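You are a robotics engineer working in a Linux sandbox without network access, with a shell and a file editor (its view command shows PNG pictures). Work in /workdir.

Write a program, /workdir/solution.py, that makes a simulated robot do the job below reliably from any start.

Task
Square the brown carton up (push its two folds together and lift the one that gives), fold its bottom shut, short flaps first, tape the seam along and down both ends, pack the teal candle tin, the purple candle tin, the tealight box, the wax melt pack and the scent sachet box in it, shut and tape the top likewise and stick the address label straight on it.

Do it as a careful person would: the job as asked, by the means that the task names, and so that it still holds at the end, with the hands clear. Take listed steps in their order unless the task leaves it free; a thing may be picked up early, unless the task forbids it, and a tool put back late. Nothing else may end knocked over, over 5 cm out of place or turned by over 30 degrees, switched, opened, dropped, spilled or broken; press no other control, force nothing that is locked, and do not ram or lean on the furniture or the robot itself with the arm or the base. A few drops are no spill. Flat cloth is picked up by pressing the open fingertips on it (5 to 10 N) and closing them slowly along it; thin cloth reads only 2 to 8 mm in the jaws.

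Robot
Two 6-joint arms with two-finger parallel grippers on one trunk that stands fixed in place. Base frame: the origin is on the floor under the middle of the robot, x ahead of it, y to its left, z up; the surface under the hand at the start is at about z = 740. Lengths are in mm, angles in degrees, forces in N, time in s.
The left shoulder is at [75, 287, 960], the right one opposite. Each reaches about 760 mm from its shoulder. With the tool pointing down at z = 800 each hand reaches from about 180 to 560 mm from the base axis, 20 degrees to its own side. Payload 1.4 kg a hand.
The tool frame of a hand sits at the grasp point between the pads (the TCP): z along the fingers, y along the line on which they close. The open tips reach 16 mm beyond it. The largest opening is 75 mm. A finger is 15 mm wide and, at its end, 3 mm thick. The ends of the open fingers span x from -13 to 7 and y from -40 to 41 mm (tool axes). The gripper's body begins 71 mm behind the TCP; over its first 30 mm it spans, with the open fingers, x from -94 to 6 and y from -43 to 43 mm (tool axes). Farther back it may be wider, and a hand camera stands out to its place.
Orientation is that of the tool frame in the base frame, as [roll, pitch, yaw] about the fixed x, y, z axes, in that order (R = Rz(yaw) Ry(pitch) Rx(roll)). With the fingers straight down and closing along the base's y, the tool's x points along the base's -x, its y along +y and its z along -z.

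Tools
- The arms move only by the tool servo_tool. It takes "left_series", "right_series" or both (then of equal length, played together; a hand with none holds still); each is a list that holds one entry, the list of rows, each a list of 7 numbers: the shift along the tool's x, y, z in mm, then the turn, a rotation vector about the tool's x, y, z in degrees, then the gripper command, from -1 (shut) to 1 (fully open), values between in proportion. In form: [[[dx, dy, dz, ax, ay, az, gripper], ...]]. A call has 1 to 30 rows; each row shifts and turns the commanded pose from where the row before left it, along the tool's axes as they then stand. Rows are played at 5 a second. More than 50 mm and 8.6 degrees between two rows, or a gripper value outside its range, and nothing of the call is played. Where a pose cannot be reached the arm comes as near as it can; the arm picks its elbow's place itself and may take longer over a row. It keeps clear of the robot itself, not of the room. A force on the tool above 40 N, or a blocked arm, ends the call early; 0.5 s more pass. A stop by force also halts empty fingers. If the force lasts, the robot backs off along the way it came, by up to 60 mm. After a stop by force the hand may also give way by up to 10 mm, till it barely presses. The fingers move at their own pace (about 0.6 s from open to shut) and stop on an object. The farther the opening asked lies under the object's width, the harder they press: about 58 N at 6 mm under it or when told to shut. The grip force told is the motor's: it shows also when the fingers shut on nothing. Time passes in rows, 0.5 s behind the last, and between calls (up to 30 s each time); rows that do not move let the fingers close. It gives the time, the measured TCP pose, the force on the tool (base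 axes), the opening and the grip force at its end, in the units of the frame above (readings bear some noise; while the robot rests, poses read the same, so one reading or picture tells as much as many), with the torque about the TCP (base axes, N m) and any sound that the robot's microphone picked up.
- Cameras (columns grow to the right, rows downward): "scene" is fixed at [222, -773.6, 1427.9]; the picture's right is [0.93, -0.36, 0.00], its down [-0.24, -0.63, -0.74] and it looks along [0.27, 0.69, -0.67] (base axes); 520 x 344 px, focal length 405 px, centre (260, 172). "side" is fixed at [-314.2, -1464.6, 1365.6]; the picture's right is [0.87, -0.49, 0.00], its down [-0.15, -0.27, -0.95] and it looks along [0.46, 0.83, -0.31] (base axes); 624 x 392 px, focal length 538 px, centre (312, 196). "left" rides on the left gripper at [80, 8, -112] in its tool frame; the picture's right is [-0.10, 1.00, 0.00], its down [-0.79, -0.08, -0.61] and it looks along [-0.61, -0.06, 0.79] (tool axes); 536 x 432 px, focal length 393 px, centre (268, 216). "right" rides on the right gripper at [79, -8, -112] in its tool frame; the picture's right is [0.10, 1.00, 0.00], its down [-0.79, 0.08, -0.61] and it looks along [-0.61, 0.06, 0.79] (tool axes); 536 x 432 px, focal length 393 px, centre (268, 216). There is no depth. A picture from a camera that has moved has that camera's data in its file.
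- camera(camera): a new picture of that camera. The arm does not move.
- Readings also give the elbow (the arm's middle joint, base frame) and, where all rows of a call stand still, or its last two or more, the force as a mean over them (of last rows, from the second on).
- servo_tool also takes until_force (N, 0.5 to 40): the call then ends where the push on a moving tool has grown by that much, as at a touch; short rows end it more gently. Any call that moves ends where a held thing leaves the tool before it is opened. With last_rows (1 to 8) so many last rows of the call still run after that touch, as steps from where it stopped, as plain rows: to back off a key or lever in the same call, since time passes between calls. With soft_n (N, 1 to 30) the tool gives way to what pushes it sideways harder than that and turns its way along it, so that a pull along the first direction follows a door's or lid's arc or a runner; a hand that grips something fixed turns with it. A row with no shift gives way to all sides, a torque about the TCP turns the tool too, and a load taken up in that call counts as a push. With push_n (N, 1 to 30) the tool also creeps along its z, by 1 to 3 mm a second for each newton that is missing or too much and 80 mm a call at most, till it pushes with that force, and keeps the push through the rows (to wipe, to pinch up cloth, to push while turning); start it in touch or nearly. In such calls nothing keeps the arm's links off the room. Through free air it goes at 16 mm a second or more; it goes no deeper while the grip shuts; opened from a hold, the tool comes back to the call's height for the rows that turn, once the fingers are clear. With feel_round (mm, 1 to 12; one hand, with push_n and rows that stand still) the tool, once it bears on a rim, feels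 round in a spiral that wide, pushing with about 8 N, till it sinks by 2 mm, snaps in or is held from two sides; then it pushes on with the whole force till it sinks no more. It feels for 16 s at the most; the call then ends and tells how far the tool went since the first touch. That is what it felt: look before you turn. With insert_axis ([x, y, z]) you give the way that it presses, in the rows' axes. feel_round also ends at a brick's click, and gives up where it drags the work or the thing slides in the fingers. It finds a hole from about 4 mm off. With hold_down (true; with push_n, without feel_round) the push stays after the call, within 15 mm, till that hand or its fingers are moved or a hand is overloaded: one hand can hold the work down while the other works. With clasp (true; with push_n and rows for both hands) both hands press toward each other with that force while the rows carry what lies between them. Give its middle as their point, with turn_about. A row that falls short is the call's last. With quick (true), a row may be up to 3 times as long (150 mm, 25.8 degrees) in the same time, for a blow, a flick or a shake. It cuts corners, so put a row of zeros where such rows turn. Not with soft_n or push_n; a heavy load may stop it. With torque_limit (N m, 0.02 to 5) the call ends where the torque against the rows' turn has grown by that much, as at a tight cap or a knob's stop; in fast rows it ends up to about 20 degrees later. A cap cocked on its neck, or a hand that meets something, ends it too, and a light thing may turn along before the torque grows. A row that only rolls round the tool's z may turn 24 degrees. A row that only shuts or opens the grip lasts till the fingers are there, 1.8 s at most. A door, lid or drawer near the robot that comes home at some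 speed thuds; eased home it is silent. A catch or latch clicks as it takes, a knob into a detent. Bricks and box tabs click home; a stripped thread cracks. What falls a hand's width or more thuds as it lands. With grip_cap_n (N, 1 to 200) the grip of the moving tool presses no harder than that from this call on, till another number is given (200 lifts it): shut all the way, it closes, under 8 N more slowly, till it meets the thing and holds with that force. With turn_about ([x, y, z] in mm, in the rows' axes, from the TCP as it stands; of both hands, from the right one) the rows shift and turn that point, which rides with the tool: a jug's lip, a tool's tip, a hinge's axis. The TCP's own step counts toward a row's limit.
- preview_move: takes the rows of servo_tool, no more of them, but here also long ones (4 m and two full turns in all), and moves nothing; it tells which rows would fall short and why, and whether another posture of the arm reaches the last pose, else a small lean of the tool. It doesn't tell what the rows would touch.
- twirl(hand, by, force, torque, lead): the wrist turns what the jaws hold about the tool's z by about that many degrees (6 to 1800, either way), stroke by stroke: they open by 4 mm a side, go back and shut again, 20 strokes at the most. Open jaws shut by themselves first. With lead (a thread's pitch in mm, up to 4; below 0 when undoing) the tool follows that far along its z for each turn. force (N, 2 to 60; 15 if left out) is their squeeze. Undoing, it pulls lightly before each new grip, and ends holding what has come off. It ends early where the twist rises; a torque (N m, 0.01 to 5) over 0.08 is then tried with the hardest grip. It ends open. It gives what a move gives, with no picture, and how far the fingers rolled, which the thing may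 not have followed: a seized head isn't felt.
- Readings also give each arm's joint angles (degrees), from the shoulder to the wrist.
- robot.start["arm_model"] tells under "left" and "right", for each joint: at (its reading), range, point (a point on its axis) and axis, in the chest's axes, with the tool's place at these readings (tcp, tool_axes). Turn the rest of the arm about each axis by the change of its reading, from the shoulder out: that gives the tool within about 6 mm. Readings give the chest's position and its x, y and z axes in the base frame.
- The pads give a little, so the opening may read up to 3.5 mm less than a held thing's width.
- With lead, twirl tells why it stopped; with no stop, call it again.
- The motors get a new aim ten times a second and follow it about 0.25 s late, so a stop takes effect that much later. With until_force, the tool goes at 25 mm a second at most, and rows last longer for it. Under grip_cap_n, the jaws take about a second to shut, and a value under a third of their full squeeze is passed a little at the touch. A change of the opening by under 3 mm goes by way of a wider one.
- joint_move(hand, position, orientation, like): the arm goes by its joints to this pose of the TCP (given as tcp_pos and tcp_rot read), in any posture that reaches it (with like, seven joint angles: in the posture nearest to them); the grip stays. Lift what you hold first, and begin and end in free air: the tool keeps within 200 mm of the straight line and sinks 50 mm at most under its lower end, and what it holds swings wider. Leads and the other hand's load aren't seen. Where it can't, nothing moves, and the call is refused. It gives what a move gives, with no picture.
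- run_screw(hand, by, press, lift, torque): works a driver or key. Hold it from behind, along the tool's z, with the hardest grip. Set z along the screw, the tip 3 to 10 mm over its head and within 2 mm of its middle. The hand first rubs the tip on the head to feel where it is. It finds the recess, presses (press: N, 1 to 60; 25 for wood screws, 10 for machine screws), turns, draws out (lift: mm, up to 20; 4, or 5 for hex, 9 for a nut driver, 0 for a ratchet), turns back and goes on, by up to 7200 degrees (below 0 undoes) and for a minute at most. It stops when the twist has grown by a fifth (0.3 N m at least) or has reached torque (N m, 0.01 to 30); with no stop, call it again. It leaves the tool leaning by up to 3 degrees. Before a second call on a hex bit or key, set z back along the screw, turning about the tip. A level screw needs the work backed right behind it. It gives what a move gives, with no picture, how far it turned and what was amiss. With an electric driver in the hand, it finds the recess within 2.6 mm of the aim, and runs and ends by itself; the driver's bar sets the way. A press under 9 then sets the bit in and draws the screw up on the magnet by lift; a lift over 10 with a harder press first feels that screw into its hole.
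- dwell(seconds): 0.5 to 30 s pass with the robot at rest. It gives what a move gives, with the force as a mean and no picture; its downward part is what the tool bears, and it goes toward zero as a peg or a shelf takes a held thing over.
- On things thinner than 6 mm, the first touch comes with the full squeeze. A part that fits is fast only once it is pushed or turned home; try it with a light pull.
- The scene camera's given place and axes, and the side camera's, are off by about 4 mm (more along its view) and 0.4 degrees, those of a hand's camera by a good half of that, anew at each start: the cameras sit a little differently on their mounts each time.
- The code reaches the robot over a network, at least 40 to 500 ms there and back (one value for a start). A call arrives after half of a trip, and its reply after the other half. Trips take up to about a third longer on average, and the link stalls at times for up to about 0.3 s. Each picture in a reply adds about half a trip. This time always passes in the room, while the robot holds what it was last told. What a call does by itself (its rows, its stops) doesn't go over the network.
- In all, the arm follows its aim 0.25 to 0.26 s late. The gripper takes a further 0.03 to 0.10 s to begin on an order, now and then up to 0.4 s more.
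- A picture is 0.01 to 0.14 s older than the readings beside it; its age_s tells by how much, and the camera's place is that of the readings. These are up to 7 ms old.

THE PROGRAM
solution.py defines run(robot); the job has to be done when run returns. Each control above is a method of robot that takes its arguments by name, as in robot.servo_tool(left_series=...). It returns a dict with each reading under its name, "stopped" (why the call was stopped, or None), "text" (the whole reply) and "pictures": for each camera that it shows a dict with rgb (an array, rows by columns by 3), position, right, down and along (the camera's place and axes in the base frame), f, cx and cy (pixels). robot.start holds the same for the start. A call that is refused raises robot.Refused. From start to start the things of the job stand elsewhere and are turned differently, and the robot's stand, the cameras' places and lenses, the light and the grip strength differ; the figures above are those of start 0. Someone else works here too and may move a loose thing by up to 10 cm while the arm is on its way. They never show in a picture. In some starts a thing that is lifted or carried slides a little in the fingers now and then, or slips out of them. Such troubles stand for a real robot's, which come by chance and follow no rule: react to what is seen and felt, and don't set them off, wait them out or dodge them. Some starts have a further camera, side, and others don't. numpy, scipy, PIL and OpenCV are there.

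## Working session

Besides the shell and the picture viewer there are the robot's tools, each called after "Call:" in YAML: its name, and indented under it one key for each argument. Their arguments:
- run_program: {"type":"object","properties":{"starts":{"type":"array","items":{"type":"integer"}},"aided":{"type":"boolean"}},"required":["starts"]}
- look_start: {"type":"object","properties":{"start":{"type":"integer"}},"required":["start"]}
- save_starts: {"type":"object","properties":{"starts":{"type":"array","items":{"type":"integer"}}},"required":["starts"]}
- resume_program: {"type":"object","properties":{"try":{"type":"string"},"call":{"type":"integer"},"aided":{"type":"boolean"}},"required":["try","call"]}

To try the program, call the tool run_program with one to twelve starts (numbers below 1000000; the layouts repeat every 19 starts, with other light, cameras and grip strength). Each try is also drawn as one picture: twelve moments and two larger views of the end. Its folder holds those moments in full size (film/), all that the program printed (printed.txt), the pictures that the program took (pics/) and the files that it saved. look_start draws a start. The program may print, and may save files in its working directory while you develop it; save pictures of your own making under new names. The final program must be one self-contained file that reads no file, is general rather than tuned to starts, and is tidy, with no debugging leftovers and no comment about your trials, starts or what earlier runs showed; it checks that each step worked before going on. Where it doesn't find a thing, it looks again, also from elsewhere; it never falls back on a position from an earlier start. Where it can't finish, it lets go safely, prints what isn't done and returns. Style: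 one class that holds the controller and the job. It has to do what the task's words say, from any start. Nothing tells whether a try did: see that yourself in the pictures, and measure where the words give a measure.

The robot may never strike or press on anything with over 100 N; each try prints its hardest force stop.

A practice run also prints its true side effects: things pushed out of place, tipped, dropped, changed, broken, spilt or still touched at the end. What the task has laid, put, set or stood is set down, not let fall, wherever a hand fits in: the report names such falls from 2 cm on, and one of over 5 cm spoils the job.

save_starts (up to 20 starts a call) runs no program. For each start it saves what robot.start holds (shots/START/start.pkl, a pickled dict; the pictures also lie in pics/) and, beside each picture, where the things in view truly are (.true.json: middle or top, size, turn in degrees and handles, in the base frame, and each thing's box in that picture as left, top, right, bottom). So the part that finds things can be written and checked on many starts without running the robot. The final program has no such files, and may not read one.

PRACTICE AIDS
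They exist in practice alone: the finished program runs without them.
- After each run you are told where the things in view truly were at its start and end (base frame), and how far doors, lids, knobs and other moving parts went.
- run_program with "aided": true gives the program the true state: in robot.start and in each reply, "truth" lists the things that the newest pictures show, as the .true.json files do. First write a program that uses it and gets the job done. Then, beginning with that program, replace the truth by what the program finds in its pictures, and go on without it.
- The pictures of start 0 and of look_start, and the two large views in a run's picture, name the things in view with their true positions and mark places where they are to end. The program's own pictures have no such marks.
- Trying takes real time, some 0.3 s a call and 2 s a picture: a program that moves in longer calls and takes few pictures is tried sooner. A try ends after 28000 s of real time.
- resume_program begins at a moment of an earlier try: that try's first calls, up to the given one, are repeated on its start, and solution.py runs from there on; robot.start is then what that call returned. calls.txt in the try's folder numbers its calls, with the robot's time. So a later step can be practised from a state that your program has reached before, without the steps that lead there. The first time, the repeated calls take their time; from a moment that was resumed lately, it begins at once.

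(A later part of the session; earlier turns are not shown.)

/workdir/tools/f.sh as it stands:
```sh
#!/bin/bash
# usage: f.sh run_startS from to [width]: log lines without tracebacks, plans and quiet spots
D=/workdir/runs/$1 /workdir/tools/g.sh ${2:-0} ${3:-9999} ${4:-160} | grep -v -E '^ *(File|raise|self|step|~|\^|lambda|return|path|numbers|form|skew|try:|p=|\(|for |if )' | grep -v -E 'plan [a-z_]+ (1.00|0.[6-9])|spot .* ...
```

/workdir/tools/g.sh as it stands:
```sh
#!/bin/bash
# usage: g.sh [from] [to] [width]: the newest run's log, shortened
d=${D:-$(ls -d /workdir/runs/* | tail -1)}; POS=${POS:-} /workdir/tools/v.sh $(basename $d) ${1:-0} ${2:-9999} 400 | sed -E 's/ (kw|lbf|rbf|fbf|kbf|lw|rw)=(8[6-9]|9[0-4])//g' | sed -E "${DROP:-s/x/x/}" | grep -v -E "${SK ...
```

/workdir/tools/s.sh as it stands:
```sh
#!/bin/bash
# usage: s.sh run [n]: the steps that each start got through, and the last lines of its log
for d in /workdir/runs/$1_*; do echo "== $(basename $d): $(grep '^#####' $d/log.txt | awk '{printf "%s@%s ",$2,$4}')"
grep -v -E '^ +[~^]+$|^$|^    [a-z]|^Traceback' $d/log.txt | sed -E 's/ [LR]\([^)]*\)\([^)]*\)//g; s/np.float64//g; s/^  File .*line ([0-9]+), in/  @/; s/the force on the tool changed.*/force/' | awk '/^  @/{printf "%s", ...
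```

```bash
cd /workdir; cat src/f_carton.py
```

```text
    # Flaps

    def folding(self, short, ends, radii, asides, stances=STANCES, offset=0):
        """Takes the free hands to two opposite flaps. Returns their paths for folding them.

        For the left and the right flap there are the angle to which it goes and the finger's distance
        from its crease. asides is the range for where along the creases the hands push, the left one with an offset.
        """
        shares = np.concatenate([[0, 0], np.linspace(0, 1, 9)])
        inward = min(ends) >= 0
        gaps = vec(35, 20, *[4] * 9) * (1 if inward else -1)
        angles = np.outer(ends, shares)

        def make(aside, *stances):
            paths = {}
            for k, hand in enumerate(HANDS):
                outward = rz(self.places[CARTON][2] + 90 * short + 90 * SIDE[hand])
                flap = outward @ ry(-angles[k])
                hinge = self.on_carton(0, 0, -4 * short) + outward[:, 0] * (HALF_LONG if short else HALF_WIDE)
                tips = hinge + radii[k] * flap[..., 2] + gaps[:, None] * flap[..., 0]
                tips[0] += (100 - radii[k]) * UP
                lean = outward @ ry(stances[6 + k] * (0.5 - shares) * (ends[k] > 0)) @ outward.T
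                paths[hand] = at_tip(tips + (SIDE[hand] * aside[..., None] + offset * (k == 0)) * outward[:, 1],
                                     lean @ tool(*stances[3 * k:3 * k + 3]))
            return {hand: path for hand, path in paths.items() if hand not in self.holding}

        def touched():
            return standing_blocks(self.places[CARTON], self.top,
                                   *((tuple(angles), 0) if short else (90 * inward, tuple(angles[::-1]))))

        self.blocks[CARTON] = standing_blocks(self.places[CARTON], self.top, 90 * (inward and not short))
        return spelled(make, self.approach(CARTON, make, [asides, *stances] + [(-20, 10, 70)] * 2,
                                           lambda: self.obstacles(CARTON), touched, None))

    def fold(self, paths, backer=None):
        """Folds flaps along their paths, or a long one while a hand backs the carton.

        Cuts the paths off where the hands got to. Tells whether the flaps went along and still resisted at the end.
        """
        self.play({hand: path[1:3] for hand, path in paths.items()}, step=15)
        beside = {}
        if backer:
            inward = -SIDE[backer] * rz(self.places[CARTON][2])[:, 1]
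            beside[backer] = [pushing(backer, pose, force * inward)
                              for pose, force in zip(paths[backer][3:], (4, 5.5, 5.5, 4.5, 3, 1.5, 0, 0))]
        efforts = self.follow({hand: path[3:] for hand, path in paths.items() if hand != backer}, 14, 0, beside)
        self.log('held', np.round(efforts, 1).T.tolist())
        for path in paths.values():
            del path[3 + len(efforts):]
        return len(efforts) > 6 and np.mean(efforts[-3:], 0).min() > 2.5

    def let_go(self, paths):
        self.play({hand: path[:0:-2] + path[:1] for hand, path in paths.items()}, step=15)
        self.holding -= set(paths)
        self.log('let go')

    def fold_short(self, width, pitches, ends, radii, asides, offset=0):
        """Folds the short flaps in and holds them for a while. Returns the hands' paths.

        The left hand is open by this width. A long flap that leans in would bar the way; then both are bent out.
        """
        for _ in range(3):
            yaw = self.places[CARTON][2]
            self.grip.update(left=width, right=0)
            paths = self.folding(True, ends, radii, asides,
                                 [(yaw - 1, yaw, yaw + 1), pitches, (-1, 0, 1), *STANCES[3:]], offset)
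            if self.fold(paths):
                self.wait(15)
                return paths
            self.let_go(paths)
            if len(paths['left']) < 7:
                self.flare()
        raise Failed('the short flaps could not be folded')

    def flare(self):
        """Bends both long flaps outward."""
        self.grip.update(left=0, right=0)
        paths = self.folding(False, (-36, -36), (62, 62), (-30, 0, 30))
        self.fold(paths)
        self.let_go(paths)

    def fold_long(self, ends, radii, folded, asides=(-30, 10, 45)):
        """Folds one long flap while the other hand backs the carton. Then the long flaps are folded this far."""
        if not self.holding:
            self.grip['left'] = 0
        for _ in range(3):
            paths = self.folding(False, ends, radii, asides)
            held = self.fold(paths, None if self.holding else HANDS[ends.index(0)])
            self.wait(8 if held else 0.5)
            self.let_go(paths)
            if held:
                self.reshape((153, self.top, folded))
                return
        raise Failed('a long flap could not be folded')

    def shut_bottom(self):
        """Folds the short flaps so far in that they spring back to level. Two fingers keep the loose walls square."""
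        self.let_go(self.fold_short(OPEN, (0, 25, 60), (152, 165), (48, 48), (-15, 0, 15)))

    def shut_top(self):
        """Folds the short flaps and the near long one over the goods.

        These leave the left short flap no room to be bent far in, so it is held till the near long flap is on it.
        The hand that holds it has its other finger behind the far wall, which backs the carton.
        """
        self.bring(self.work, 0.55 * self.top, 2)
        paths = self.fold_short(60, (50, 65, 85), (100, 155), (36, 48), (-29, -28, -27), -30)
        self.holding.add('left')
        self.let_go({'right': paths.pop('right')})
        try:
            self.fold_long((0, 90), (0, 58), (0, 50), (35, 60, 80))
        finally:
            self.let_go(paths)

    # The tape gun

    def gun_pose(self, place, mount, height=0):
        """The pose in which a hand holds the gun that lies at a place.

        The mount tells where on the handle the hand grips, and its yaw and pitch against the gun.
        """
        along, yaw, pitch = mount
        return within(place, along, GUN_GRIP[1], GUN_HEIGHT + height), tool(place[2] + yaw, pitch)

    def handling(self, goal):
        """The maker of the paths for taking the gun and for laying it down at a goal, if there is one."""
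        def make(*mount):
            places = np.repeat([self.places[GUN], self.places[GUN] if goal is None else goal], 2, 0).T
            return {'right': self.gun_pose(places, mount, vec(70, 0, 0, 60))}

        return make

    def take_gun(self, mounts, goal=None):
        """Takes the gun with a mount from these ranges, so that it can be laid down at the goal."""
        self.mount = self.approach(GUN, self.handling(goal), mounts, lambda: self.obstacles('table', GUN),
                                   lambda: self.blocks['table'], 52, ['right'])
        if self.gun_home is None:
            self.gun_home = self.places[GUN]
        self.settle('right', self.gun_pose(self.places[GUN], self.mount, 50))
        self.descend('right', self.gun_pose(self.places[GUN], self.mount), 17)
        self.set_grip('right', 0, rest=2, grip_cap_n=200)
        self.log('gun', self.width('right'))
        if self.state['stopped'] or abs(self.width('right') - 22) > 2.5:
            raise Slipped
        grip, rot = vec(self.mount[0], *GUN_GRIP[1:]), tool(*self.mount[1:])
        self.held['right'] = np.column_stack([(GUN_BALLS[:, :3] - grip) @ rot, GUN_BALLS[:, 3]])
        self.weight['right'] = (GUN_CENTRE - grip) @ rot
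        del self.blocks[GUN]
        self.shift('right', 30 * UP, step=15)

    def lay_gun(self, place):
        """Lays the gun down at a place."""
        down = self.gun_pose(place, self.mount)
        self.settle_over('right', down, 30)
        self.move('right', down, step=10)
        self.held['right'] = self.weight['right'] = None
        self.move('right', down)
        self.set_grip('right', 52)
        self.shift('right', 70 * UP, step=20)
        self.note(GUN, place)

    def regain_gun(self):
        """Lets go of the carton, lays the gun down if the hand still has it, and finds it again."""
        if 'left' in self.holding:
            self.reshape((153, self.top, 50))
        self.holding.clear()
        self.free('left')
        self.park('left')
        if self.held['right'] is not None and self.width('right') > 5:
            self.free('right')
            self.lay_gun(self.places[GUN])
        self.held['right'] = self.weight['right'] = None
        self.set_grip('right', 52)
        self.free('right')
        self.seek(GUN)

    def bring_gun(self, goal):
        """Lays the gun at a place, unless it is there."""
        for tries in range(10):
            way = goal - self.places[GUN]
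            if np.linalg.norm(way[:2]) < 22 + 2 * tries and abs(wrap(way[2])) < 5 + tries:
                return
            mounts = [(-125, -42, -41), (-1, 0, 1), (-10, 5, 52)]
            if self.plan(self.handling(goal), mounts, self.obstacles('table', GUN), self.blocks['table'], 52)[1] < 0:
                mounts[1] = (-25, 0, 25)
                if self.reach(GUN) > 480:
                    self.draw_in('right', GUN)
                    continue
            try:
                self.take_gun(mounts, goal)
                self.lay_gun(goal)
                if not self.spot(GUN, [self.look('right')]):
                    self.seek(GUN)
            except Slipped:
                self.regain_gun()
        raise Failed('the tape gun could not be laid in its place')

    def taping(self, along, height, lean, push=0, press=0):
        """The aim that has the gun's roller at this point of the seam, where it exerts these forces."""
        yaw = self.places[CARTON][2]
        rot = gun_rotation(yaw, lean) @ tool(*self.mount[1:])
        roller = self.on_carton(along, 0, height)
        pose = roller - rot @ self.roller, rot
        return loaded('right', pose, (roller, rz(yaw) @ vec(push, 0, -press))) if push or press else pose

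    def align_roller(self):
        """Finds with the left camera where the roller truly is, by the tape that runs round it."""
        self.roller = (ROLLER - GUN_GRIP) @ tool(*self.mount[1:])
        self.travel('right', self.taping(150, 25, 0))
        for _ in range(3):
            self.settle('right', self.taping(145, 20, 0))
            view = self.look('left')
            pos, rot = self.pose('right')
            spots = points(*np.meshgrid(np.arange(-35, 6, 5), -12, np.arange(-70, 71), indexing='ij'))[:, 0]
            spots = pos + (self.roller + spots @ tool(*self.mount[1:])) @ rot.T
            taped = np.nan_to_num(sample(view, coloured(view, 'tape'), spots), nan=0.4).mean(0)
            marks = np.convolve(taped, [-1] * 10 + [1] * 48 + [-1] * 10, 'same')
            off = marks.argmax() - 70.5
            self.log('roller', off, marks.max().round(1))
            if marks.max() < 15:
                raise Slipped
            self.roller += vec(0, 0, off) @ tool(*self.mount[1:])
            if abs(off) < 4:
                return

    def roll(self, *aim):
        """Leads the roller to an aim of taping and steers it back to the seam. Returns where it has got to."""
        if self.move('right', self.taping(*aim), step=8):
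            raise Failed('the tape gun was stopped')
        axes = rz(self.places[CARTON][2])
        pos, rot = self.pose('right')
        along, across, height = (pos + rot @ self.roller - self.on_carton(0, 0, 0)) @ axes
        self.sag['right'] -= 0.4 * np.clip(across, -5, 5) * axes[:, 1]
        self.log('roll', vec(*aim).round(1), vec(along, across, height).round(), self.force('right') @ axes, self.state.get('heard', '')[:8])
        return along, height

    def heard(self, sound):
        return sound in self.state.get('heard', '')

    def hold_flaps(self):
        """Presses both long flaps down with the left hand's open fingers."""
        def make(pitch, along):
            return {'left': at_tip(self.on_carton(along, 0, vec(75, 20, 3)), tool(self.places[CARTON][2], pitch))}

        numbers = self.approach(CARTON, make, [(37, 40, 43), (-65, -60, -50)], lambda: self.obstacles(CARTON),
                                lambda: [], OPEN)
        above, low, down = spelled(make, numbers)['left']
        self.settle('left', above)
        self.move('left', low, step=10)
        self.set_grip('left', 50)
        self.move('left', pushing('left', down, -6 * UP), pushing('left', down, -19 * UP), step=5)
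        self.holding.add('left')
        self.reshape((153, self.top, 90))
        self.find_seam()
        self.log('down')
        return down

    def find_seam(self):
        """Corrects the carton's place by the line that the left camera sees between the pressed flaps."""
        view = self.look('left')
        along, across = np.arange(-90, 91, 6), np.arange(-30, 30.1, 0.5)
        shade = sample(view, view.hsv[..., 2], self.on_carton(along[:, None], across, CARD))
        lines = np.minimum(np.nan_to_num(np.abs(shade / ndimage.median_filter(shade, (1, 21)) - 1)), 0.15)
        middles, slopes = np.meshgrid(np.arange(-20, 20.1, 0.5), np.arange(-0.1, 0.101, 0.005))
        columns = np.round(2 * (middles[..., None] + slopes[..., None] * along - across[0])).astype(int)
        marks = lines[np.arange(len(along)), columns].mean(-1)
        middle, slope = middles.flat[marks.argmax()], slopes.flat[marks.argmax()]
        self.log('seam', middle, np.degrees(slope).round(1), marks.max().round(3), np.median(marks).round(3))
        if marks.max() > 3 * np.median(marks):
            self.note(CARTON, vec(*self.on_carton(0, middle, 0)[:2], self.places[CARTON][2] + np.degrees(slope)))

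    def hold_aside(self, down):
        """Takes the left hand out of the gun's way, to press on the carton beside the seam."""
        path = [self.taping(*row) for row in filled(TAPING, 2)]

        def make(along, *stance):
            pos, rot = at_tip(self.on_carton(along, 60, 3 + np.zeros(len(path))), tool(*stance))
            return {'left': (pos, rot), 'right': tuple(np.array(parts) + 0 * like for parts, like
                                                       in zip(zip(*path), (pos, rot)))}

        numbers, _ = self.plan(make, [(-85, -20, 50), (-110, -35, 30), (0, 25, 60), (-75, -30, 10)],
                               self.obstacles(CARTON), self.blocks[CARTON], 0)
        aside = spelled(make, numbers)['left'][0]
        back = -rz(self.places[CARTON][2])[:, 0]
        self.move('left', down, shifted(down, 22 * UP + 5 * back), shifted(down, 42 * UP + 30 * back), step=10)
        self.gather({'left': shifted(aside, 30 * UP)})
        self.move('left', aside, pushing('left', aside, -12 * UP), pushing('left', aside, -25 * UP), step=8)
        return aside

    def tape_up(self):
        """Lays the tape up the right end and over its edge. Returns the height at which the roller runs on the top.

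        The push is eased at the edge, where the soft arm would else shoot on over the top.
        """
        low = max(-68, 43 - self.top)
        self.settle('right', self.taping(145, low, 0), step=15)
        self.roll(125, low, 0, -1)
        wall = self.roll(120, low, 0, -2.5)[0]
        for height in (low, -44, -21):
            self.roll(wall - 3, height, 0, -5.5)
        for height in (-21, *range(-10, 35, 4)):
            along, level = self.roll(wall, height, 0, -2.3)
            if along < wall - 14:
                break
        level = self.roll(along, level, 3, 0, 6)[1]
        for lift in (0, 4, 8):
            along, height = self.roll(45, level + lift, 12, 0, 6.5)
            if along < 65:
                return height
        raise Failed('the tape gun did not get over the edge')

    def tape_down(self, level):
        """Lays the tape along the top and down the left end, and tilts the gun till its blade cuts it."""
        for along, _, lean in filled(TAPING[:4], 2)[1:]:
            level = self.roll(along, level, lean, 0, 6.5)[1]
        for along in range(-95, -165, -5):
            wall, height = self.roll(along, level, lean, 0, 6.5)
            if height < level - 5.5:
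                break
        self.roll(wall, level - 20, lean, 0.5)
        push = 5.5
        for height in np.linspace(level - 25, level - 76, 4):
            wall = self.roll(wall, height, lean, push)[0]
            if wall > -85:
                raise Failed('the tape gun did not get down the left end')
            push += 0.8 * (not self.heard('rip'))
        for lean, lift in ((56, 0), (50, 0), (44, 0), (38, 0), (35, 5), (32, 10), (27, 17)):
            self.roll(wall, height + lift, lean, push)
            if self.heard('snap'):
                break
        self.move('right', self.taping(wall - 30, height + 10, 45), step=12)

    def tape(self):
        """Tapes the seam and both its ends, while the left hand holds the carton."""
        down = self.hold_flaps()
        self.take_gun([(-43, -42, -41), (179, 180, 181), (-16, -15, -14)])
        self.align_roller()
        level = self.tape_up()
        self.holding.add('right')
        aside = self.hold_aside(down)
        self.tape_down(level)
        self.move('left', aside, shifted(aside, 40 * UP), step=15)
        self.holding.clear()
        self.log('taped')
        self.park('left')
        self.lay_gun(self.places[GUN])

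    def contrasts(self, ends=False):
        """How much stronger the colour is where the tape belongs than beside it: along the top, and down the ends."""
        across, depths = np.arange(-57, 58, 3), np.arange(12, 37, 4)[:, None]
        left = self.peek('left', self.on_carton(-HALF_LONG * ends, 0, -20), 330, (0, 35, 0))
        self.park('left')
        scene = self.look('scene')
        parts = [(self.on_carton(np.arange(-90, 91, 15)[:, None], across, CARD), (scene, left))]
        if ends:
            right = self.peek('right', self.on_carton(HALF_LONG, 0, -20), 330, (100, 20, 0))
            parts += [(self.on_carton(HALF_LONG, across, -depths), (scene, right)),
                      (self.on_carton(-HALF_LONG, across, -depths), (left,))]
        contrasts = []
        for spots, views in parts:
            strengths = np.ma.masked_invalid([sample(view, view.hsv[..., 1], spots) for view in views])
            contrast = strengths[..., abs(across) < 16].mean(-1) - strengths[..., abs(across) > 35].mean(-1)
            contrasts.append(contrast.max(0).filled(0.2))
        self.log('tape contrast', *[str(np.int32(100 * contrast)) for contrast in contrasts])
        return contrasts

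    def taped(self):
        """Tells whether the tape shows all along the seam and down both ends."""
        self.locate()
        return np.concatenate(self.contrasts(True)).min() > 0.08
```

```bash
cd /workdir; cat src/h_job.py; cat src/b_motion.py
```

```text
    # The job

    def locate(self):
        """Takes the hands out of the way and finds the carton."""
        for hand in HANDS:
            self.park(hand)
        if not self.spot(CARTON, [self.look('scene')]):
            self.seek(CARTON)

    def bring(self, goal, height=0, leeway=1):
        """Takes the carton to a place, unless it is about there. A squared one is clasped at this height."""
        for tries in range(5):
            self.locate()
            if (np.abs(self.places[CARTON] - goal) < vec(12, 15, 3) * (leeway + tries / 2)).all():
                return
            if height:
                self.shove(goal, [(0, height + rise) for rise in (1.5, *[5.5] * 6, 2.5)])
            else:
                self.drag(goal)
        raise Failed('the carton could not be brought to its place')

    def prepare(self):
        self.survey()
        self.lay_out()
        self.log('layout', self.front, self.flat, self.work, self.final, self.places[CARTON], self.places[LABEL], self.places[GUN])

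    def square_up(self):
        self.clear_zone()
        for _ in range(5):
            self.bring(self.flat)
            if self.square():
                if self.spot(CARTON, [self.look('scene')]):
                    return
                self.shapes[CARTON] = SHAPES[CARTON]
        raise Failed('the carton does not open')

    def upend(self):
        """Stands the carton on its top flaps and sees to it that its walls are square."""
        for _ in range(7):
            if self.form == TUBE:
                self.stand_up(TUBE, UPENDED)
            elif abs(self.skew) > 8:
                self.true_up(self.skew)
            elif (np.abs(self.places[CARTON] - self.work) > (45, 55, 12)).any():
                self.bring(self.work, 0.55 * self.top, 2)
            else:
                return
            self.inspect(UPENDED, TUBE)
        raise Failed('the carton could not be stood up square')

    def seal(self, place):
        for _ in range(5):
            self.bring_gun(self.ready)
            self.bring(place, 0.55 * self.top)
            try:
                self.tape()
            except (Slipped, Failed):
                self.log('trouble', __import__('traceback').format_exc(limit=-2))
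                self.regain_gun()
                continue
            if self.taped():
                return
        raise Failed('the tape does not cover the seam')

    def right_way_up(self):
        """Tips the carton on its side and stands it on its taped bottom. It may swing on to that by itself."""
        for _ in range(6):
            if self.form == LYING:
                self.stand_up(LYING, UPRIGHT)
            else:
                self.bring(self.work, 0.55 * self.top)
                self.shove(self.work, TIPPING)
            if self.inspect(LYING, SEALED) == SEALED and self.contrasts()[0].mean() < 0.12:
                self.reshape(UPRIGHT)
                self.bring(self.work, 0.55 * self.top, 3)
                return
        raise Failed('the carton could not be stood on its bottom')

    def tidy_up(self):
        if self.gun_home is not None:
            self.bring_gun(self.gun_home)
        for hand in HANDS:
            self.park(hand)

    def back_off(self):
        """Puts what the hands hold back where it lay, and takes them out of the way."""
        if self.weight['right'] is not None:
            self.regain_gun()
        self.holding.clear()
        for hand in HANDS:
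            if self.held[hand] is not None:
                name, pose = self.taken
                if self.width(hand) > 5:
                    self.settle_over(hand, pose, 50)
                    self.put(hand, name, pose)
                    self.note(name, self.places[name])
                self.lose(hand, name)
            self.free(hand)
        for hand in HANDS:
            self.park(hand)

    def attempt(self, step, *arguments):
        """Does a step. Returns what went wrong, or None."""
        try:
            step(*arguments)
        except Exception as trouble:
            self.log('trouble', __import__('traceback').format_exc(limit=-4))
            return str(trouble) or type(trouble).__name__
        return None

    def work_through(self, first=0):
        """Does the steps in their order, each with up to three attempts."""
        steps = [('find the things', self.prepare),
                 ('square the carton', self.square_up),
                 ('upend it', self.upend),
                 ("fold the bottom's short flaps", self.shut_bottom),
                 ("fold the bottom's far flap", self.fold_long, (90, 0), (55, 18), (50, 0)),
                 ("fold the bottom's near flap", self.fold_long, (0, 90), (-6, 55), 50),
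                 ('tape the bottom', lambda: self.seal(self.work)),
                 ('stand the carton upright', self.right_way_up),
                 *((f'pack the {name}', self.pack, name) for name in GOODS),
                 ("fold the top's short flaps and near flap", self.shut_top),
                 ("fold the top's far flap", self.fold_long, (90, 0), (55, -6), 50),
                 ('tape the top', lambda: self.seal(self.final)),
                 ('stick the label on', self.stick_label),
                 ('put the tape gun back', self.tidy_up)]
        for k, (_, *step) in enumerate(steps):
            if k < first: continue
            for _ in range(3):
                trouble = self.attempt(*step)
                if not trouble:
                    break
                self.attempt(self.back_off)
            else:
                self.attempt(self.tidy_up)
                print(f'Gave up: {trouble}. Not done:', '; '.join(what for what, *_ in steps[k:]))
                return
            self.save(__import__('aid').STEPS[k])
        print('The job is done.')


def gun_rotation(trail, lean):
    """The gun nose down, its nose leaning by this much toward the heading that it leaves the tape at."""
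    return rz(trail) @ rx(90) @ rz(np.asarray(lean, float) - 90)


class Packer:
    """The controller and the job."""

    def __init__(self, robot):
        self.robot = robot
        self.state = robot.start
        self.error = {'left': np.zeros(12), 'right': np.zeros(12), 'scene': np.zeros(6)}
        self.command = {hand: self.reading(hand) for hand in HANDS}
        self.aim = dict(self.command)
        self.sag = {hand: np.zeros(3) for hand in HANDS}
        self.weight = dict.fromkeys(HANDS)
        self.grip = {hand: OPEN if self.width(hand) > OPEN - 5 else 0.0 for hand in HANDS}
        self.held = dict.fromkeys(HANDS)
        self.holding = set()
        self.taken = None
        self.gun_home = None
        self.seat = 5.3
        self.form = None
        self.grey = {}
        self.places = {}
        self.shapes = dict(SHAPES)
        self.random = np.random.default_rng(1)
        self.blocks = {'table': [block((500, 0, TABLE - 50), np.eye(3), (700, 1200, 50))],
                       'robot': [block(centre, np.eye(3), half) for centre, half in BODY]}

    # Readings

    def reading(self, hand):
        rot = Rotation.from_euler('xyz', self.state[hand + '_tcp_rot'], degrees=True).as_matrix()
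        return vec(*self.state[hand + '_tcp_pos']), rot

    def pose(self, hand):
        return true_pose(hand, self.reading(hand), self.error[hand])

    def lag(self, hand):
        return tip_of(self.aim[hand]) - self.tip(hand)

    def tip(self, hand):
        return tip_of(self.pose(hand))

    def width(self, hand):
        return self.state[hand + '_grip_width']

    def joints(self, hand):
        return inverse(hand, self.pose(hand))

    def told(self, hand, joints):
        """What an arm's joints read in a posture; the robot keeps to its limits by these."""
        error = self.error[hand]
        return inverse(hand, corrected(forward(hand, joints)[0], -error[6:])) - error[:6]

    def slack(self, hand, joints):
        """How far the nearest joint is from its end, or the hand's camera from its own upper arm."""
        (pos, rot), (shoulder, elbow, *_) = forward(hand, np.nan_to_num(joints))
        gaps = [np.linalg.norm(pos + rot @ CAMERA - shoulder - share * (elbow - shoulder), axis=-1)
                for share in (0, 0.25, 0.5)]
        return np.minimum(slack(self.told(hand, joints)), (np.min(gaps, 0) - 70) / 3)

    def force(self, hand):
        return vec(*self.state.get(hand + '_mean force', self.state[hand + '_wrist_force']))

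    def effort(self, hand):
        """The push of the fingertips, told from how far they stay behind their aim."""
        lever = levers(hand, self.joints(hand), self.tip(hand))
        give = 1000 * lever.T @ (lever / STIFFNESS[:, None])
        return np.linalg.solve(give, self.lag(hand))

    # Motion

    def order(self, hand, aim):
        """What to tell a soft arm so that it comes to rest at its aim."""
        if self.weight[hand] is not None:
            aim = loaded(hand, aim, (aim[0] + aim[1] @ self.weight[hand], GUN_WEIGHT * UP))
        return read_pose(hand, (aim[0] + self.sag[hand], aim[1]), self.error[hand])

    def play(self, paths, step=40.0, rest=0, **options):
        """Moves the hands together through their lists of aims. Returns why they stopped short, or None."""
        dense = {hand: [self.command[hand]] for hand in paths}
        for goals in zip(*paths.values()):
            goals = [self.order(hand, goal) for hand, goal in zip(paths, goals)]
            gaps = np.array([apart(dense[hand][-1], goal) for hand, goal in zip(paths, goals)])
            count = max(1, int(np.ceil((gaps / (step, min(8.0, step / 3))).max())))
            for hand, goal in zip(paths, goals):
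                start = dense[hand][-1]
                dense[hand] += [blend(start, goal, (k + 1) / count) for k in range(count)]
        self.aim.update({hand: path[-1] for hand, path in paths.items()})
        rows = {}
        for hand, poses in dense.items():
            poses += poses[-1:] * rest
            rows[hand] = [[*(a[1].T @ (b[0] - a[0])).tolist(),
                           *Rotation.from_matrix(a[1].T @ b[1]).as_rotvec(degrees=True).tolist(),
                           float(2 * self.grip[hand] / OPEN - 1)] for a, b in zip(poses, poses[1:])]
        count = len(next(iter(rows.values())))
        for first in range(0, count, 30):
            self.state = self.robot.servo_tool(
                **{hand + '_series': [rows[hand][first:first + 30]] for hand in rows}, **options)
            self.command.update({hand: dense[hand][min(first + 30, count)] for hand in paths})
            short = [hand for hand in paths if any(key.startswith(hand + ' hand out') for key in self.state)]
            for hand in HANDS if self.state['stopped'] else short:
                self.command[hand] = self.reading(hand)
            if self.state['stopped'] or short:
                self.aim.update({hand: self.pose(hand) for hand in (HANDS if self.state['stopped'] else paths)})
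            if any(self.held[hand] is not None and self.width(hand) < 5 for hand in HANDS):
                raise Slipped
            if self.state['stopped'] or short:
                return self.state['stopped'] or 'out of reach'
        return None

    def move(self, hand, *poses, **options):
        return self.play({hand: poses}, **options)

    def shift(self, hand, offset, **options):
        return self.move(hand, shifted(self.aim[hand], offset), **options)

    def follow(self, paths, limit, press=0, beside=None):
        """Leads fingertips along poses against what resists them, with up to this force.

        With press, they bear down with that force instead of keeping their height. beside has aims for another hand.
        Returns their efforts at the poses that they got to.
        """
        ways = vec(1, 1, not press)
        efforts = []
        for k, goals in enumerate(zip(*paths.values())):
            for _ in range(3):
                aims = {hand: [pushing(hand, goal, capped(ways * self.effort(hand), limit) - press * UP)]
                        for hand, goal in zip(paths, goals)}
                stopped = self.play({**aims, **{hand: [path[k]] for hand, path in (beside or {}).items()}}, step=10)
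                behind = max(np.linalg.norm(ways * (tip_of(goal) - self.tip(hand))) for hand, goal in zip(paths, goals))
                if stopped or behind < 5:
                    break
            if stopped or behind > 25:
                break
            efforts.append([np.linalg.norm(self.effort(hand)) for hand in paths])
        return efforts

    def descend(self, hand, pose, height):
        """Lowers open fingers round a thing, with a halt at this height to feel whether they have come down on it."""
        for goal in (shifted(pose, height * UP), pose):
            if self.move(hand, goal, step=15) or self.lag(hand)[2] < -7:
                self.log('landed', self.lag(hand))
                raise Slipped

    def feel(self, steps, count, give):
        """Moves hands by their steps until their fingertips stay behind by give. Returns where they met something."""
        lags = {hand: [] for hand in steps}
        met = {}
        for _ in range(count):
            moving = [hand for hand in steps if hand not in met]
            stopped = self.play({hand: [shifted(self.aim[hand], steps[hand])] for hand in moving})
            for hand in moving:
                way = steps[hand] / np.linalg.norm(steps[hand])
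                lags[hand].append(self.lag(hand) @ way)
                behind = lags[hand][-1] - min(lags[hand])
                if stopped or behind > give:
                    met[hand] = self.tip(hand) - 0.45 * behind * way
                    self.sag[hand] += np.clip(min(lags[hand]), -3, 3) * way
                elif behind < 1.5:
                    self.sag[hand] += 0.7 * (self.lag(hand) - lags[hand][-1] * way)
            if len(met) == len(steps):
                return met
        return None

    def wait(self, seconds):
        self.state = self.robot.dwell(seconds=seconds)

    def set_grip(self, hand, width, **options):
        self.grip[hand] = width
        self.move(hand, self.aim[hand], **options)

    def free(self, hand):
        """Takes the push off a hand and lifts it off what it touches."""
        pose = self.pose(hand)
        if apart(self.aim[hand], pose)[0] > 8 or self.room(hand, self.joints(hand)) < 10:
            self.move(hand, pose, shifted(pose, 80 * UP), step=15)

    def obstacles(self, *ignored):
        return [item for name, items in self.blocks.items() if name not in (*ignored, 'robot') for item in items]

    def hull(self, hand, joints, width=None):
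        return hull(hand, joints, self.grip[hand] if width is None else width, self.held[hand])

    def gaps(self, postures, width=None):
        """How much nearer the arms may come to the body, and to each other. An arm with no posture stays as it is."""
        hulls = {hand: self.hull(hand, self.told(hand, postures[hand]), width) for hand in postures}
        body = np.min([clearance(*balls, self.blocks['robot']) for balls in hulls.values()], 0)
        arms = spacing(*[hulls.get(hand) or self.hull(hand, self.told(hand, self.joints(hand))) for hand in HANDS])
        return np.nan_to_num(body) - BODY_GAP, np.nan_to_num(arms) - ARM_GAP

    def room(self, hand, joints):
        """For each posture, how far the arm stays from things, from the other arm and from its joints' ends."""
        return np.fmin.reduce([clearance(*self.hull(hand, joints), self.obstacles()), 4 * self.slack(hand, joints),
                               *self.gaps({hand: joints})])

    def route(self, hand, start, goal):
        """Joint postures that lead from start to goal clear of everything."""
        def line(first, second):
            count = int(np.abs((second - first) * LEVER).sum() / 15) + 2
            return first + (second - first) * np.linspace(0, 1, count)[:, None]

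        def free(first, second):
            path = line(first, second)
            needed = np.minimum.reduce([np.full(len(path), float(wanted))] + [
                have - 2 + slope * np.abs((path - end) * LEVER).sum(-1) for end, have in ends])
            return (self.room(hand, path) >= needed).all()

        ends = [(end, self.room(hand, end)) for end in (start, goal)]
        for wanted, slope in ((30, 0.15), (15, 0.15), (6, 0.15), (6, 0.05), (0, 0.015)):
            if free(start, goal):
                return line(start, goal)
            trees = [[[start]], [[goal]]]
            for attempt in range(250):
                grown, other = trees[attempt % 2], trees[1 - attempt % 2]
                branch = grown[self.random.integers(len(grown))]
                pos, rot = forward(hand, branch[-1])[0]
                node = inverse(hand, (pos + self.random.normal((0, 0, 50), 50), rot))
                if slack(node) < 3 or attempt % 3 == 2:
                    node = branch[-1] + self.random.normal(0, (15, 12, 12, 25, 25, 30))
                if not free(branch[-1], node):
                    continue
                grown.append(branch + [node])
                for twig in sorted(other, key=lambda twig: np.abs((twig[-1] - node) * LEVER).sum())[:2]:
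                    if free(node, twig[-1]):
                        nodes = (branch + [node] + twig[::-1])[::1 if attempt % 2 == 0 else -1]
                        path = []
                        while len(nodes) > 1:
                            far = next(k for k in range(len(nodes) - 1, 0, -1)
                                       if k == 1 or free(nodes[0], nodes[k]))
                            path.append(line(nodes[0], nodes[far]))
                            nodes = nodes[far:]
                        return np.vstack(path)
        raise Failed(f'the {hand} hand finds no free way')

    def travel(self, hand, goal, step=40.0):
        """Takes a hand through free air to a pose."""
        target = inverse(hand, goal)
        if self.slack(hand, target) < 0:
            raise Failed(f'the {hand} hand cannot reach where it has to go')
        for _ in range(3):
            start = inverse(hand, self.aim[hand])
            path = self.route(hand, start if slack(start) > 0 else self.joints(hand), target)
            poses = [self.aim[hand]]
            dense = list(zip(*forward(hand, path)[0]))
            for pose, following in zip(dense, dense[1:]):
                distance, angle = apart(poses[-1], following)
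                if distance > step or angle > min(8.0, step / 3):
                    poses.append(pose)
            if not self.move(hand, *poses[1:], goal, step=step):
                self.sag[hand] = capped(self.sag[hand] + self.lag(hand), 10)
                return
        raise Failed(f'the {hand} hand was stopped on its way')

    def rate(self, paths, solid, touched, width):
        """Marks for alternative paths, given for each hand as poses [alternative, moment].

        A mark of 1 means room enough; below 0 something is in the way. There are marks for the joints' ends,
        for the blocks and for the other arm. The fingers' ends may meet the touched blocks.
        """
        joints = {hand: inverse(hand, path) for hand, path in paths.items()}
        marks = [np.fmax(self.slack(hand, joints[hand]) / 12, -2 - stretch(hand, paths[hand]) / 200).min(-1)
                 for hand in paths]
        reach = np.min(marks, 0)
        able = reach > -1.5
        joints = {hand: angles[able] for hand, angles in joints.items()}
        rooms = [np.minimum(clearance(centres, radii, solid) / 15,
                            clearance(centres[..., -BEHIND:, :], radii[-BEHIND:], touched) / 10)
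                 for centres, radii in (self.hull(hand, angles, width) for hand, angles in joints.items())]
        rooms += [gap / 15 for gap in self.gaps(joints, width)[:len(self.holding | set(paths))]]
        for room in rooms:
            marks.append(reach.copy())
            marks[-1][able] = room.min(-1)
        return np.minimum(marks, 1)

    def plan(self, make, ranges, solid, touched=(), width=None):
        """Searches for the numbers with which make gives the paths that have the most room.

        Each range is (lowest, liked, highest). Returns the numbers and their lowest mark.
        """
        low, liked, high = np.array(ranges, float).T
        best = None
        for _ in range(3):
            numbers = np.vstack([liked, self.random.triangular(low, liked, high, (400, len(low)))])
            elite, scores = np.zeros((0, len(low))), np.zeros((0, 2))
            for attempt in range(20):
                marks = self.rate(make(*numbers.T[..., None]), solid, touched, width)
                cost = (((numbers - liked) / (high - low)) ** 2).sum(-1) * (1 if attempt < 4 else 0.4)
                scores = np.vstack([scores, np.stack([marks.min(0) + 0.3 * marks.sum(0) - cost, marks.min(0)], -1)])
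                order = np.argsort(-scores[:, 0])[:24]
                elite, scores = np.vstack([elite, numbers])[order], scores[order]
                if attempt >= 3 and scores[0, 1] > 0.9:
                    break
                first, second, third = elite[self.random.integers(len(elite), size=(3, 90))]
                numbers = first + 0.7 * (second - third) + self.random.normal(0, 0.02, first.shape) * (high - low)
                numbers = np.clip(numbers, low, high)
            if best is None or scores[0, 1] > best[1]:
                best = elite[0], scores[0, 1]
            if best[1] > 0.45 or len(low) < 5:
                break
        return best

    def gather(self, poses, width=0.0):
        """Takes one hand or both through free air to their poses."""
        if width is not None:
            self.grip.update(dict.fromkeys(poses, width))
        for hand in set(HANDS) - set(poses) - self.holding:
            self.park(hand)
        for hand in sorted(poses, key=lambda hand: -self.room(hand, inverse(hand, poses[hand]))):
            self.travel(hand, poses[hand])

    def settle(self, hand, goal, **options):
        """Moves a hand to a pose in free air and makes up for what it stays short of it."""
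        self.move(hand, goal, **options)
        for _ in range(2):
            if np.linalg.norm(self.lag(hand)) > 1.5:
                self.sag[hand] = capped(self.sag[hand] + self.lag(hand), 12)
                self.move(hand, goal)
```

```bash
cd /workdir; tools/s.sh 103 1 200; ls runs/103_start11 | head -30; ls runs/103_start11 | wc -l
```

```text
== 103_start1: survey@33 square@148 upend@166 short@201 far@221 shut@240 tape@369 upright@419 teal@490 purple@542 tealight@564 wax@615 scent@663 near2@723 shut2@743 tape2@844 
967 spot tape gun (495 -572 20) moved (15 14 -1) 1.00 0.57 err (34 8 0)
== 103_start10: survey@33 square@145 upend@205 short@225 far@244 shut@262 tape@386 upright@447 teal@494 purple@540 tealight@589 wax@640 scent@686 near2@769 shut2@790 tape2@910 label@954 gun@973 
##### gun call 973 t 1918.8 wall ser:17/71/21s cam:2/0/1s cpu 0s
== 103_start11: survey@32 square@120 upend@139 short@160 far@177 shut@193 
 C(333 -207 866)y-54t90
== 103_start13: survey@33 square@125 upend@143 short@165 far@183 shut@199 tape@332 upright@389 teal@418 purple@446 tealight@495 wax@550 scent@605 near2@656 shut2@677 tape2@782 label@825 gun@841 
##### gun call 841 t 1578.0 wall ser:14/65/21s cam:2/0/1s cpu 0s
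== 103_start16: survey@32 square@168 upend@186 short@206 far@225 shut@242 
 C(393 -154 866)y-54t90
== 103_start17: survey@33 square@239 upend@257 short@328 far@347 shut@365 tape@494 upright@538 teal@582 purple@631 tealight@673 wax@733 scent@791 
1114 spot tape gun (567 -655 14) moved (-4 4 2) 1.00 0.60 err (20 18 2)
== 103_start18: survey@32 square@139 upend@160 short@182 far@200 shut@216 
883 spot tape gun (451 -577 26) moved (12 12 -1) 1.00 0.57 err (-9 -2 -0)
== 103_start2: survey@32 
 C(336 -161 742)y-94t0 kw=178
== 103_start3: survey@33 square@133 upend@208 short@229 far@246 shut@262 tape@445 upright@503 teal@529 purple@577 tealight@637 wax@687 scent@733 near2@781 
972 spot tape gun (393 -584 16) moved (11 5 1) 1.00 0.53 err (4 3 1)
== 103_start6: survey@32 square@134 upend@154 short@178 far@197 shut@214 
 C(341 -204 866)y-50t90
== 103_start7: survey@34 square@164 upend@186 short@211 far@231 shut@246 tape@362 upright@407 teal@453 purple@483 tealight@543 
1033 spot tape gun (554 -609 27) moved (-2 -1 -0) 1.00 0.59 err (3 9 1)
== 103_start9: survey@33 square@188 upend@208 short@231 far@250 shut@265 
400 spot tape gun (495 -554 28) moved (8 5 0) 1.00 0.52 err (5 4 1)
calls.txt
drag@33.state
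drag@52.state
far.state
film
film.png
fold@142.state
fold@163.state
fold@180.state
fold_long@160.state
fold_long@177.state
hold_flaps@246.state
hold_flaps@330.state
hold_flaps@427.state
hold_flaps@544.state
hold_flaps@611.state
log.txt
pics
printed.txt
s136_scene.jpg
s138_left.jpg
short.state
shove@413.state
shove@529.state
shut.state
solution.py
square.state
square@71.state
stand_up@120.state
survey.state
180
```

```bash
cd /workdir; tools/f.sh 103_start11 193 345 170 | cut -c1-170
```

```text
193 let go C(324 -211 866)y-55t90 fbf=50 kbf=53 lbf=99
##### shut call 193 t 345.4 wall ser:14/65/19s cam:1/0/1s dwe:1/40/8s cpu 0s
201 landed [ 2.8 -0.5 -9.2] C(324 -211 866)y-55t90 fbf=50 kbf=53
212 landed [ 3. -0.1 -9.1] C(324 -211 866)y-55t90 fbf=50 kbf=53
223 landed [ 3.5 -2.1 -9.1] C(324 -211 866)y-55t90 fbf=50 kbf=53
235 gun 22.0 C(324 -211 866)y-55t90 fbf=50 kbf=53
244 spot tape gun (410 -590 33) moved (10 10 -1) 1.00 0.54 err (14 5 2)
254 seam -3.0 0.6 0.13 0.007 C(324 -210 866)y-56t90 lbf=99
254 down C(324 -210 866)y-56t90 lbf=99
260 gun 22.0 C(324 -210 866)y-56t90 lbf=99
267 roller 6.5 39.3 C(324 -210 866)y-56t90 G(493 -335 1083)t90 lbf=99
271 roller -0.5 39.2 C(324 -210 866)y-56t90 G(498 -331 1084)t90 lbf=99
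273 roll [125. -68. 0. -1.] [121. -3. -68.] [ 2.6 1.6 -2.7] C(324 -210 866)y-56t90 G(486 -316 993)t90 lbf=99
274 roll [120. -68. 0. -2.5] [119. -1. -67.] [ 4.3 1.3 -4. ] C(324 -210 866)y-56t90 G(485 -314 994)t90 lbf=99
275 roll [116.2 -68. 0. -5.5] [115. 1. -67.] [ 4.5 -0.5 -4.6] C(324 -210 866)y-56t90 G(485 -311 995)t90 lbf=99
276 roll [116.2 -44. 0. -5.5] [115. 1. -44.] [ 4.1 0.2 -5.6] rip C(324 -209 867)y-56t90 G(486 -311 1017)t90 lbf=99
277 roll [116.2 -21. 0. -5.5] [114. -1. -22.] [ 3.9 -1.5 -6.6] C(324 -208 868)y-56t90 G(484 -312 1038)t90 lbf=99
278 roll [119.2 -21. 0. -2.3] [117. -1. -21.] [-0.1 -1.2 -5.3] C(324 -209 867)y-56t90 G(485 -314 1040)t90 lbf=99
279 roll [119.2 -10. 0. -2.3] [117. -0. -10.] [ 2.1 -1.2 -5.5] C(324 -209 867)y-56t90 G(485 -313 1051)t90 lbf=99
280 roll [119.2 -6. 0. -2.3] [117. 1. -6.] [ 1.4 -0.3 -5.4] C(324 -209 867)y-56t90 G(486 -313 1055)t90 lbf=99
281 roll [119.2 -2. 0. -2.3] [117. 0. -2.] [ 1.8 1. -4.4] C(324 -209 867)y-56t90 G(485 -312 1059)t90 lbf=99
282 roll [119.2 2. 0. -2.3] [113. 1. 3.] [ 1.3 0.1 -4.9] C(324 -210 866)y-56t90 G(484 -311 1063)t90 lbf=99
283 roll [119.2 6. 0. -2.3] [110. 1. 8.] [ 0.6 -0.8 -3.7] C(324 -210 866)y-56t90 G(483 -308 1067)t90 lbf=99
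284 roll [119.2 10. 0. -2.3] [98. -4. 10.] [-0.8 -1. -5.8] C(324 -210 866)y-56t90 G(477 -303 1067)t90 lbf=99
285 roll [97.6 10.5 3. 0. 6. ] [92. -1. 9.] [1.9 0.5 2.4] rip C(324 -210 866)y-56t90 G(469 -285 1073)t90 lbf=99
286 roll [45. 8.7 12. 0. 6.5] [46. -1. 8.] [1.4 0.5 3.4] rip, rip C(324 -210 866)y-56t90 G(428 -225 1079)t90 lbf=99
290 roll [25. 7.7 23.5 0. 6.5] [26. 1. 7.] [1.1 0.1 4.3] rip C(324 -210 866)y-56t90 G(401 -182 1080)t90 lbf=99
291 roll [ 0. 6.8 35. 0. 6.5] [3. 1. 7.] [ 1.6 -0.3 1.6] rip C(324 -210 866)y-56t90 G(370 -137 1075)t91 lbf=99
292 roll [-22.5 6.7 46.5 0. 6.5] [-21. -1. 6.] [1.4 0.3 2.2] rip C(324 -210 866)y-56t90 G(340 -95 1064)t90 lbf=99
293 roll [-45. 6.2 58. 0. 6.5] [-42. 1. 6.] [ 1.7 -0.5 2.8] rip, rip C(324 -210 866)y-56t90 G(314 -56 1047)t91 lbf=99
294 roll [-65. 5.6 63. 0. 6.5] [-62. 2. 6.] [ 0.6 -0. 2.9] rip C(324 -210 866)y-56t90 G(298 -30 1038)t91 lbf=99
295 roll [-85. 5.6 68. 0. 6.5] [-82. 2. 6.] [ 0.4 -1.4 0.8] rip C(324 -210 866)y-56t90 G(281 -7 1029)t91 lbf=99
296 roll [-95. 5.8 68. 0. 6.5] [-95. 4. 6.] [ 2.3 -1. 2. ] rip C(324 -210 866)y-56t90 G(275 4 1030)t91 lbf=99
297 roll [-100. 5.8 68. 0. 6.5] [-100. 3. 7.] [ 2. -0.9 1.1] C(324 -210 866)y-56t90 G(271 8 1030)t91 lbf=99
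298 roll [-105. 5.8 68. 0. 6.5] [-106. 1. 6.] [ 1.9 -1.1 1.4] C(324 -210 866)y-56t90 G(266 13 1030)t91 lbf=99
299 roll [-110. 5.8 68. 0. 6.5] [-127. 6. -13.] [ 3.8 -1.5 -4.6] C(324 -210 866)y-56t90 G(262 21 1020)t93 lbf=99
300 roll [-126.8 -14.2 68. 0.5] [-125. -2. -11.] [ 1.5 -0.4 -2.8] C(324 -210 866)y-56t90 G(253 28 1010)t91 lbf=99
301 roll [-126.8 -19.2 68. 5.5] [-117. -7. -8.] [-1.7 -0.4 -4.6] rip C(324 -210 866)y-56t90 G(252 25 1007)t91 lbf=99
302 roll [-116.5 -36.2 68. 5.5] [-110. -1. -23.] [-6.1 -0.2 -1.7] rip C(331 -213 866)y-54t90 G(258 21 994)t91 ktf=3 lbf=99
303 roll [-110.2 -53.2 68. 5.5] [-110. 5. -44.] [-8.9 -1.6 -0.7] rip C(331 -213 866)y-54t90 G(262 20 976)t92 ktf=3 lbf=99
304 roll [-109.8 -70.2 68. 5.5] [-110. 5. -60.] [-9.8 -0.7 1.3] C(331 -213 866)y-54t90 G(262 20 961)t92 ktf=3 lbf=99
305 roll [-110.3 -70.2 56. 6.3] [-110. 3. -61.] [-7.6 1.8 -3.5] C(331 -214 866)y-54t90 G(273 0 981)t92 lbf=99
306 roll [-110.3 -70.2 50. 6.3] [-110. 2. -59.] [-8. 1.1 -3. ] C(330 -215 866)y-54t90 G(280 -11 990)t92 lbf=99
307 roll [-110.3 -70.2 44. 6.3] [-109. 0. -61.] [-9. 2.4 -2.8] C(330 -215 866)y-54t90 G(287 -24 996)t92 lbf=99
 sound 308 snap
308 roll [-110.3 -70.2 38. 6.3] [-110. 2. -60.] [-9.9 0. -2.5] snap C(331 -215 866)y-54t90 G(295 -36 1003)t92 lbf=99
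310 taped C(330 -215 866)y-54t90 G(271 -2 999)t91 lbf=99
322 spot carton (402 -169 -56) moved (9 -1 -0) 1.00 0.68 err ?
328 tape contrast [27 27 27 26 27 27 27 27 27 28 27 28 28] [19 16 11 6 5 5 5] [30 30 30 29 30 29 29] C(330 -215 866)y-54t90 lbf=99
339 seam -20.0 5.4 0.023 0.005 C(331 -217 866)y-54t90 lbf=99
339 down C(331 -217 866)y-54t90 lbf=99
```

```bash
cd /workdir; cat src/a_head.py | sed -n 1,120p
```

```text
"""Squares a flat carton, shuts and tapes its bottom, packs it, shuts and tapes its top and labels it.

Lengths are in mm, angles in degrees and forces in N, in the robot's base frame.
A pose is a pair (position, rotation matrix).
"""
from types import SimpleNamespace

import cv2
import numpy as np
from scipy import ndimage
from scipy.spatial import cKDTree
from scipy.spatial.transform import Rotation

HANDS = ('left', 'right')
SIDE = {'left': 1, 'right': -1}
OTHER = {'left': 'right', 'right': 'left'}
TABLE = 740.0
UP = np.array([0.0, 0.0, 1.0])

# The arms
JOINT_LOW = np.array([-148, -88, 14, -88, 2, -118.0])
JOINT_HIGH = np.array([173, 118, 160, 88, 178, 118.0])
STIFFNESS = np.array([340, 370, 350, 17, 13, 10.0])      # N m / rad
LEVER = np.array([7, 7, 6, 4, 3, 2.0])                   # about how far a degree moves the hand
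ARM_GAP, BODY_GAP = 12.0, 4.0                            # the arms come no nearer to each other and to the body
BODY = [((35, 0, 835), (125, 435, 25)), ((-50, 0, 1300), (30, 30, 450)),     # boxes: centre and half size
        ((60, 300, 900), (45, 45, 50)), ((60, -300, 900), (45, 45, 50))]
ARM_SPREAD = [0.4, 0.8, 1.0, 2, 2, 3, 0.6, 0.6, 1.5, 2, 2, 2]     # how far joints and tool are apt to be off
SCENE_SPREAD = [0.4, 0.4, 0.4, 4, 4, 8]
FLANGE = np.array([[0, 0, 1.0], [0, 1, 0], [-1, 0, 0]])
DOWN = np.diag([-1.0, 1, -1])
TIP = 16.0                                               # fingertips beyond the TCP
OPEN = 75.0
CAMERA = np.array([80.0, 0, -112])                       # a hand's camera, in tool axes
SIGHT = np.array([-0.47, 0, 0.88])                       # and the line of sight that is freest of the fingers

# Balls that fill a hand, in tool axes: x, y, z, radius. A finger's y counts from its pad.
FINGER = np.array([[-3, 1, 11, 5], [-5, 2, 0, 6], [-6, 3, -14, 7], [-21, 2, -14, 6],
                   [-6, 6, -30, 9], [-27, 5, -30, 9], [-45, 4, -37, 6], [-7, 12, -53, 13],
                   [-33, 12, -53, 13], [-60, 11, -55, 11], [-85, 10, -60, 10.0]])
PALM = np.array([[x, y, -80, 12] for x in (-83, -57, -31, -6) for y in (-33, 0, 33)]
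                + [[-44, 0, z, 30] for z in (-110, -140, -170)]
                + [[x, 0, -123, 7] for x in (10, 35, 60)] + [[92, 0, -120, 19.0]])
BEHIND = 42                                              # the last balls of a hull, behind the fingers' ends

# How the left and the right hand may stand when their fingertips push: yaw, pitch and roll
STANCES = [(-110, -20, 90), (-25, 10, 60), (-60, -15, 50), (-90, 0, 110), (-25, 10, 60), (-50, 15, 60)]

# The carton: half its length and width between the creases, a wall's height and a flap's length
HALF_LONG, HALF_WIDE, WALL, FLAP, CARD = 106.8, 76.7, 101.0, 76.0, 3.0
# The angles through which its right wall is led to square it
OPENING = np.array([0, 0, 20, 30, 45, 60, 70, 80, 90, 100, 105, 112, 115, 125, 135, 145, 120, 100, 80.0])
# Its forms: the span across it, the height of its walls and how far the long flaps on top of them are folded
TUBE, UPENDED, SEALED = (253, 153, 90), (153, 177, 0), (153, 179, 90)
LYING, UPRIGHT = (180, 153, 90), (153, 104, 0)
# Clasped on this way, across it and over the table, the sealed carton swings on to its side
TIPPING = [(-55, 114), (-50, 138), (-38, 162), (-20, 186), (23, 186), (23, 165), (23, 146), (23, 131)]

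# The tape gun, in its own axes (x from handle to nose, z off its side plate)
ROLLER = np.array([138, -52, 0.0])
GUN_GRIP = np.array([-42.0, -17, 0])
GUN_CENTRE = np.array([15.0, -5, 0])
GUN_HEIGHT = 29.0                                        # of its axes, when it lies on the table
GUN_WEIGHT = 3.5
GUN_BALLS = np.array([[*spot, z, 22.0] for z in (-8, 8) for spot in
                      ((73, 8), (54, 41), (16, 41), (-3, 8), (16, -25), (54, -25), (100, -25), (138, -45))]
                     + [[x, -17, 0, 18] for x in (-45, -75, -105, -140)])
# The way of its roller once the tape holds the flaps: along the seam, over the creases, and the gun's lean
TAPING = np.array([(50, 14, 12), (0, 14, 35), (-45, 14, 58), (-85, 14, 68), (-125, 0, 68), (-120, -75, 68),
                   (-120, -75, 30)])

LABEL_HEIGHT = 75.0                                      # over the table, on its feeder

# Hue, saturation and brightness, where the table is grey with a brightness of 1
COLOURS = {'teal': ((160, 190), (0.28, 1), (0.15, 9)), 'purple': ((260, 325), (0.17, 1), (0.12, 9)),
           'yellow': ((35, 56), (0.42, 1), (0.25, 9)), 'pink': ((-18, 15), (0.14, 0.5), (0.45, 9)),
           'green': ((95, 152), (0.12, 0.6), (0.3, 9)), 'red': ((-10, 14), (0.36, 1), (0.2, 9)),
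           'brown': ((21, 37), (0.26, 1), (0.2, 9)), 'tape': ((18, 35), (0.56, 1), (0.2, 9)),
           'white': ((0, 360), (0, 0.2), (1.2, 9)), 'black': ((0, 360), (0, 0.35), (0, 0.62))}
GLOSSY = ('teal', 'purple')


class Failed(Exception):
    """A step could not be done."""


class Slipped(Exception):
    """What a hand should hold is not in it."""


def turn(axis, angle):
    """Rotation matrices about the x (0), y (1) or z (2) axis."""
    angle = np.radians(np.asarray(angle, float))
    i, j = (axis + 1) % 3, (axis + 2) % 3
    matrix = np.zeros(angle.shape + (3, 3))
    matrix[..., axis, axis] = 1
    matrix[..., i, i] = matrix[..., j, j] = np.cos(angle)
    matrix[..., j, i] = np.sin(angle)
    matrix[..., i, j] = -np.sin(angle)
    return matrix


def rx(angle):
    return turn(0, angle)


def ry(angle):
    return turn(1, angle)


def rz(angle):
    return turn(2, angle)


def vec(*values):
    return np.array(values, float)


def sin(angle):
    return np.sin(np.radians(angle))
```

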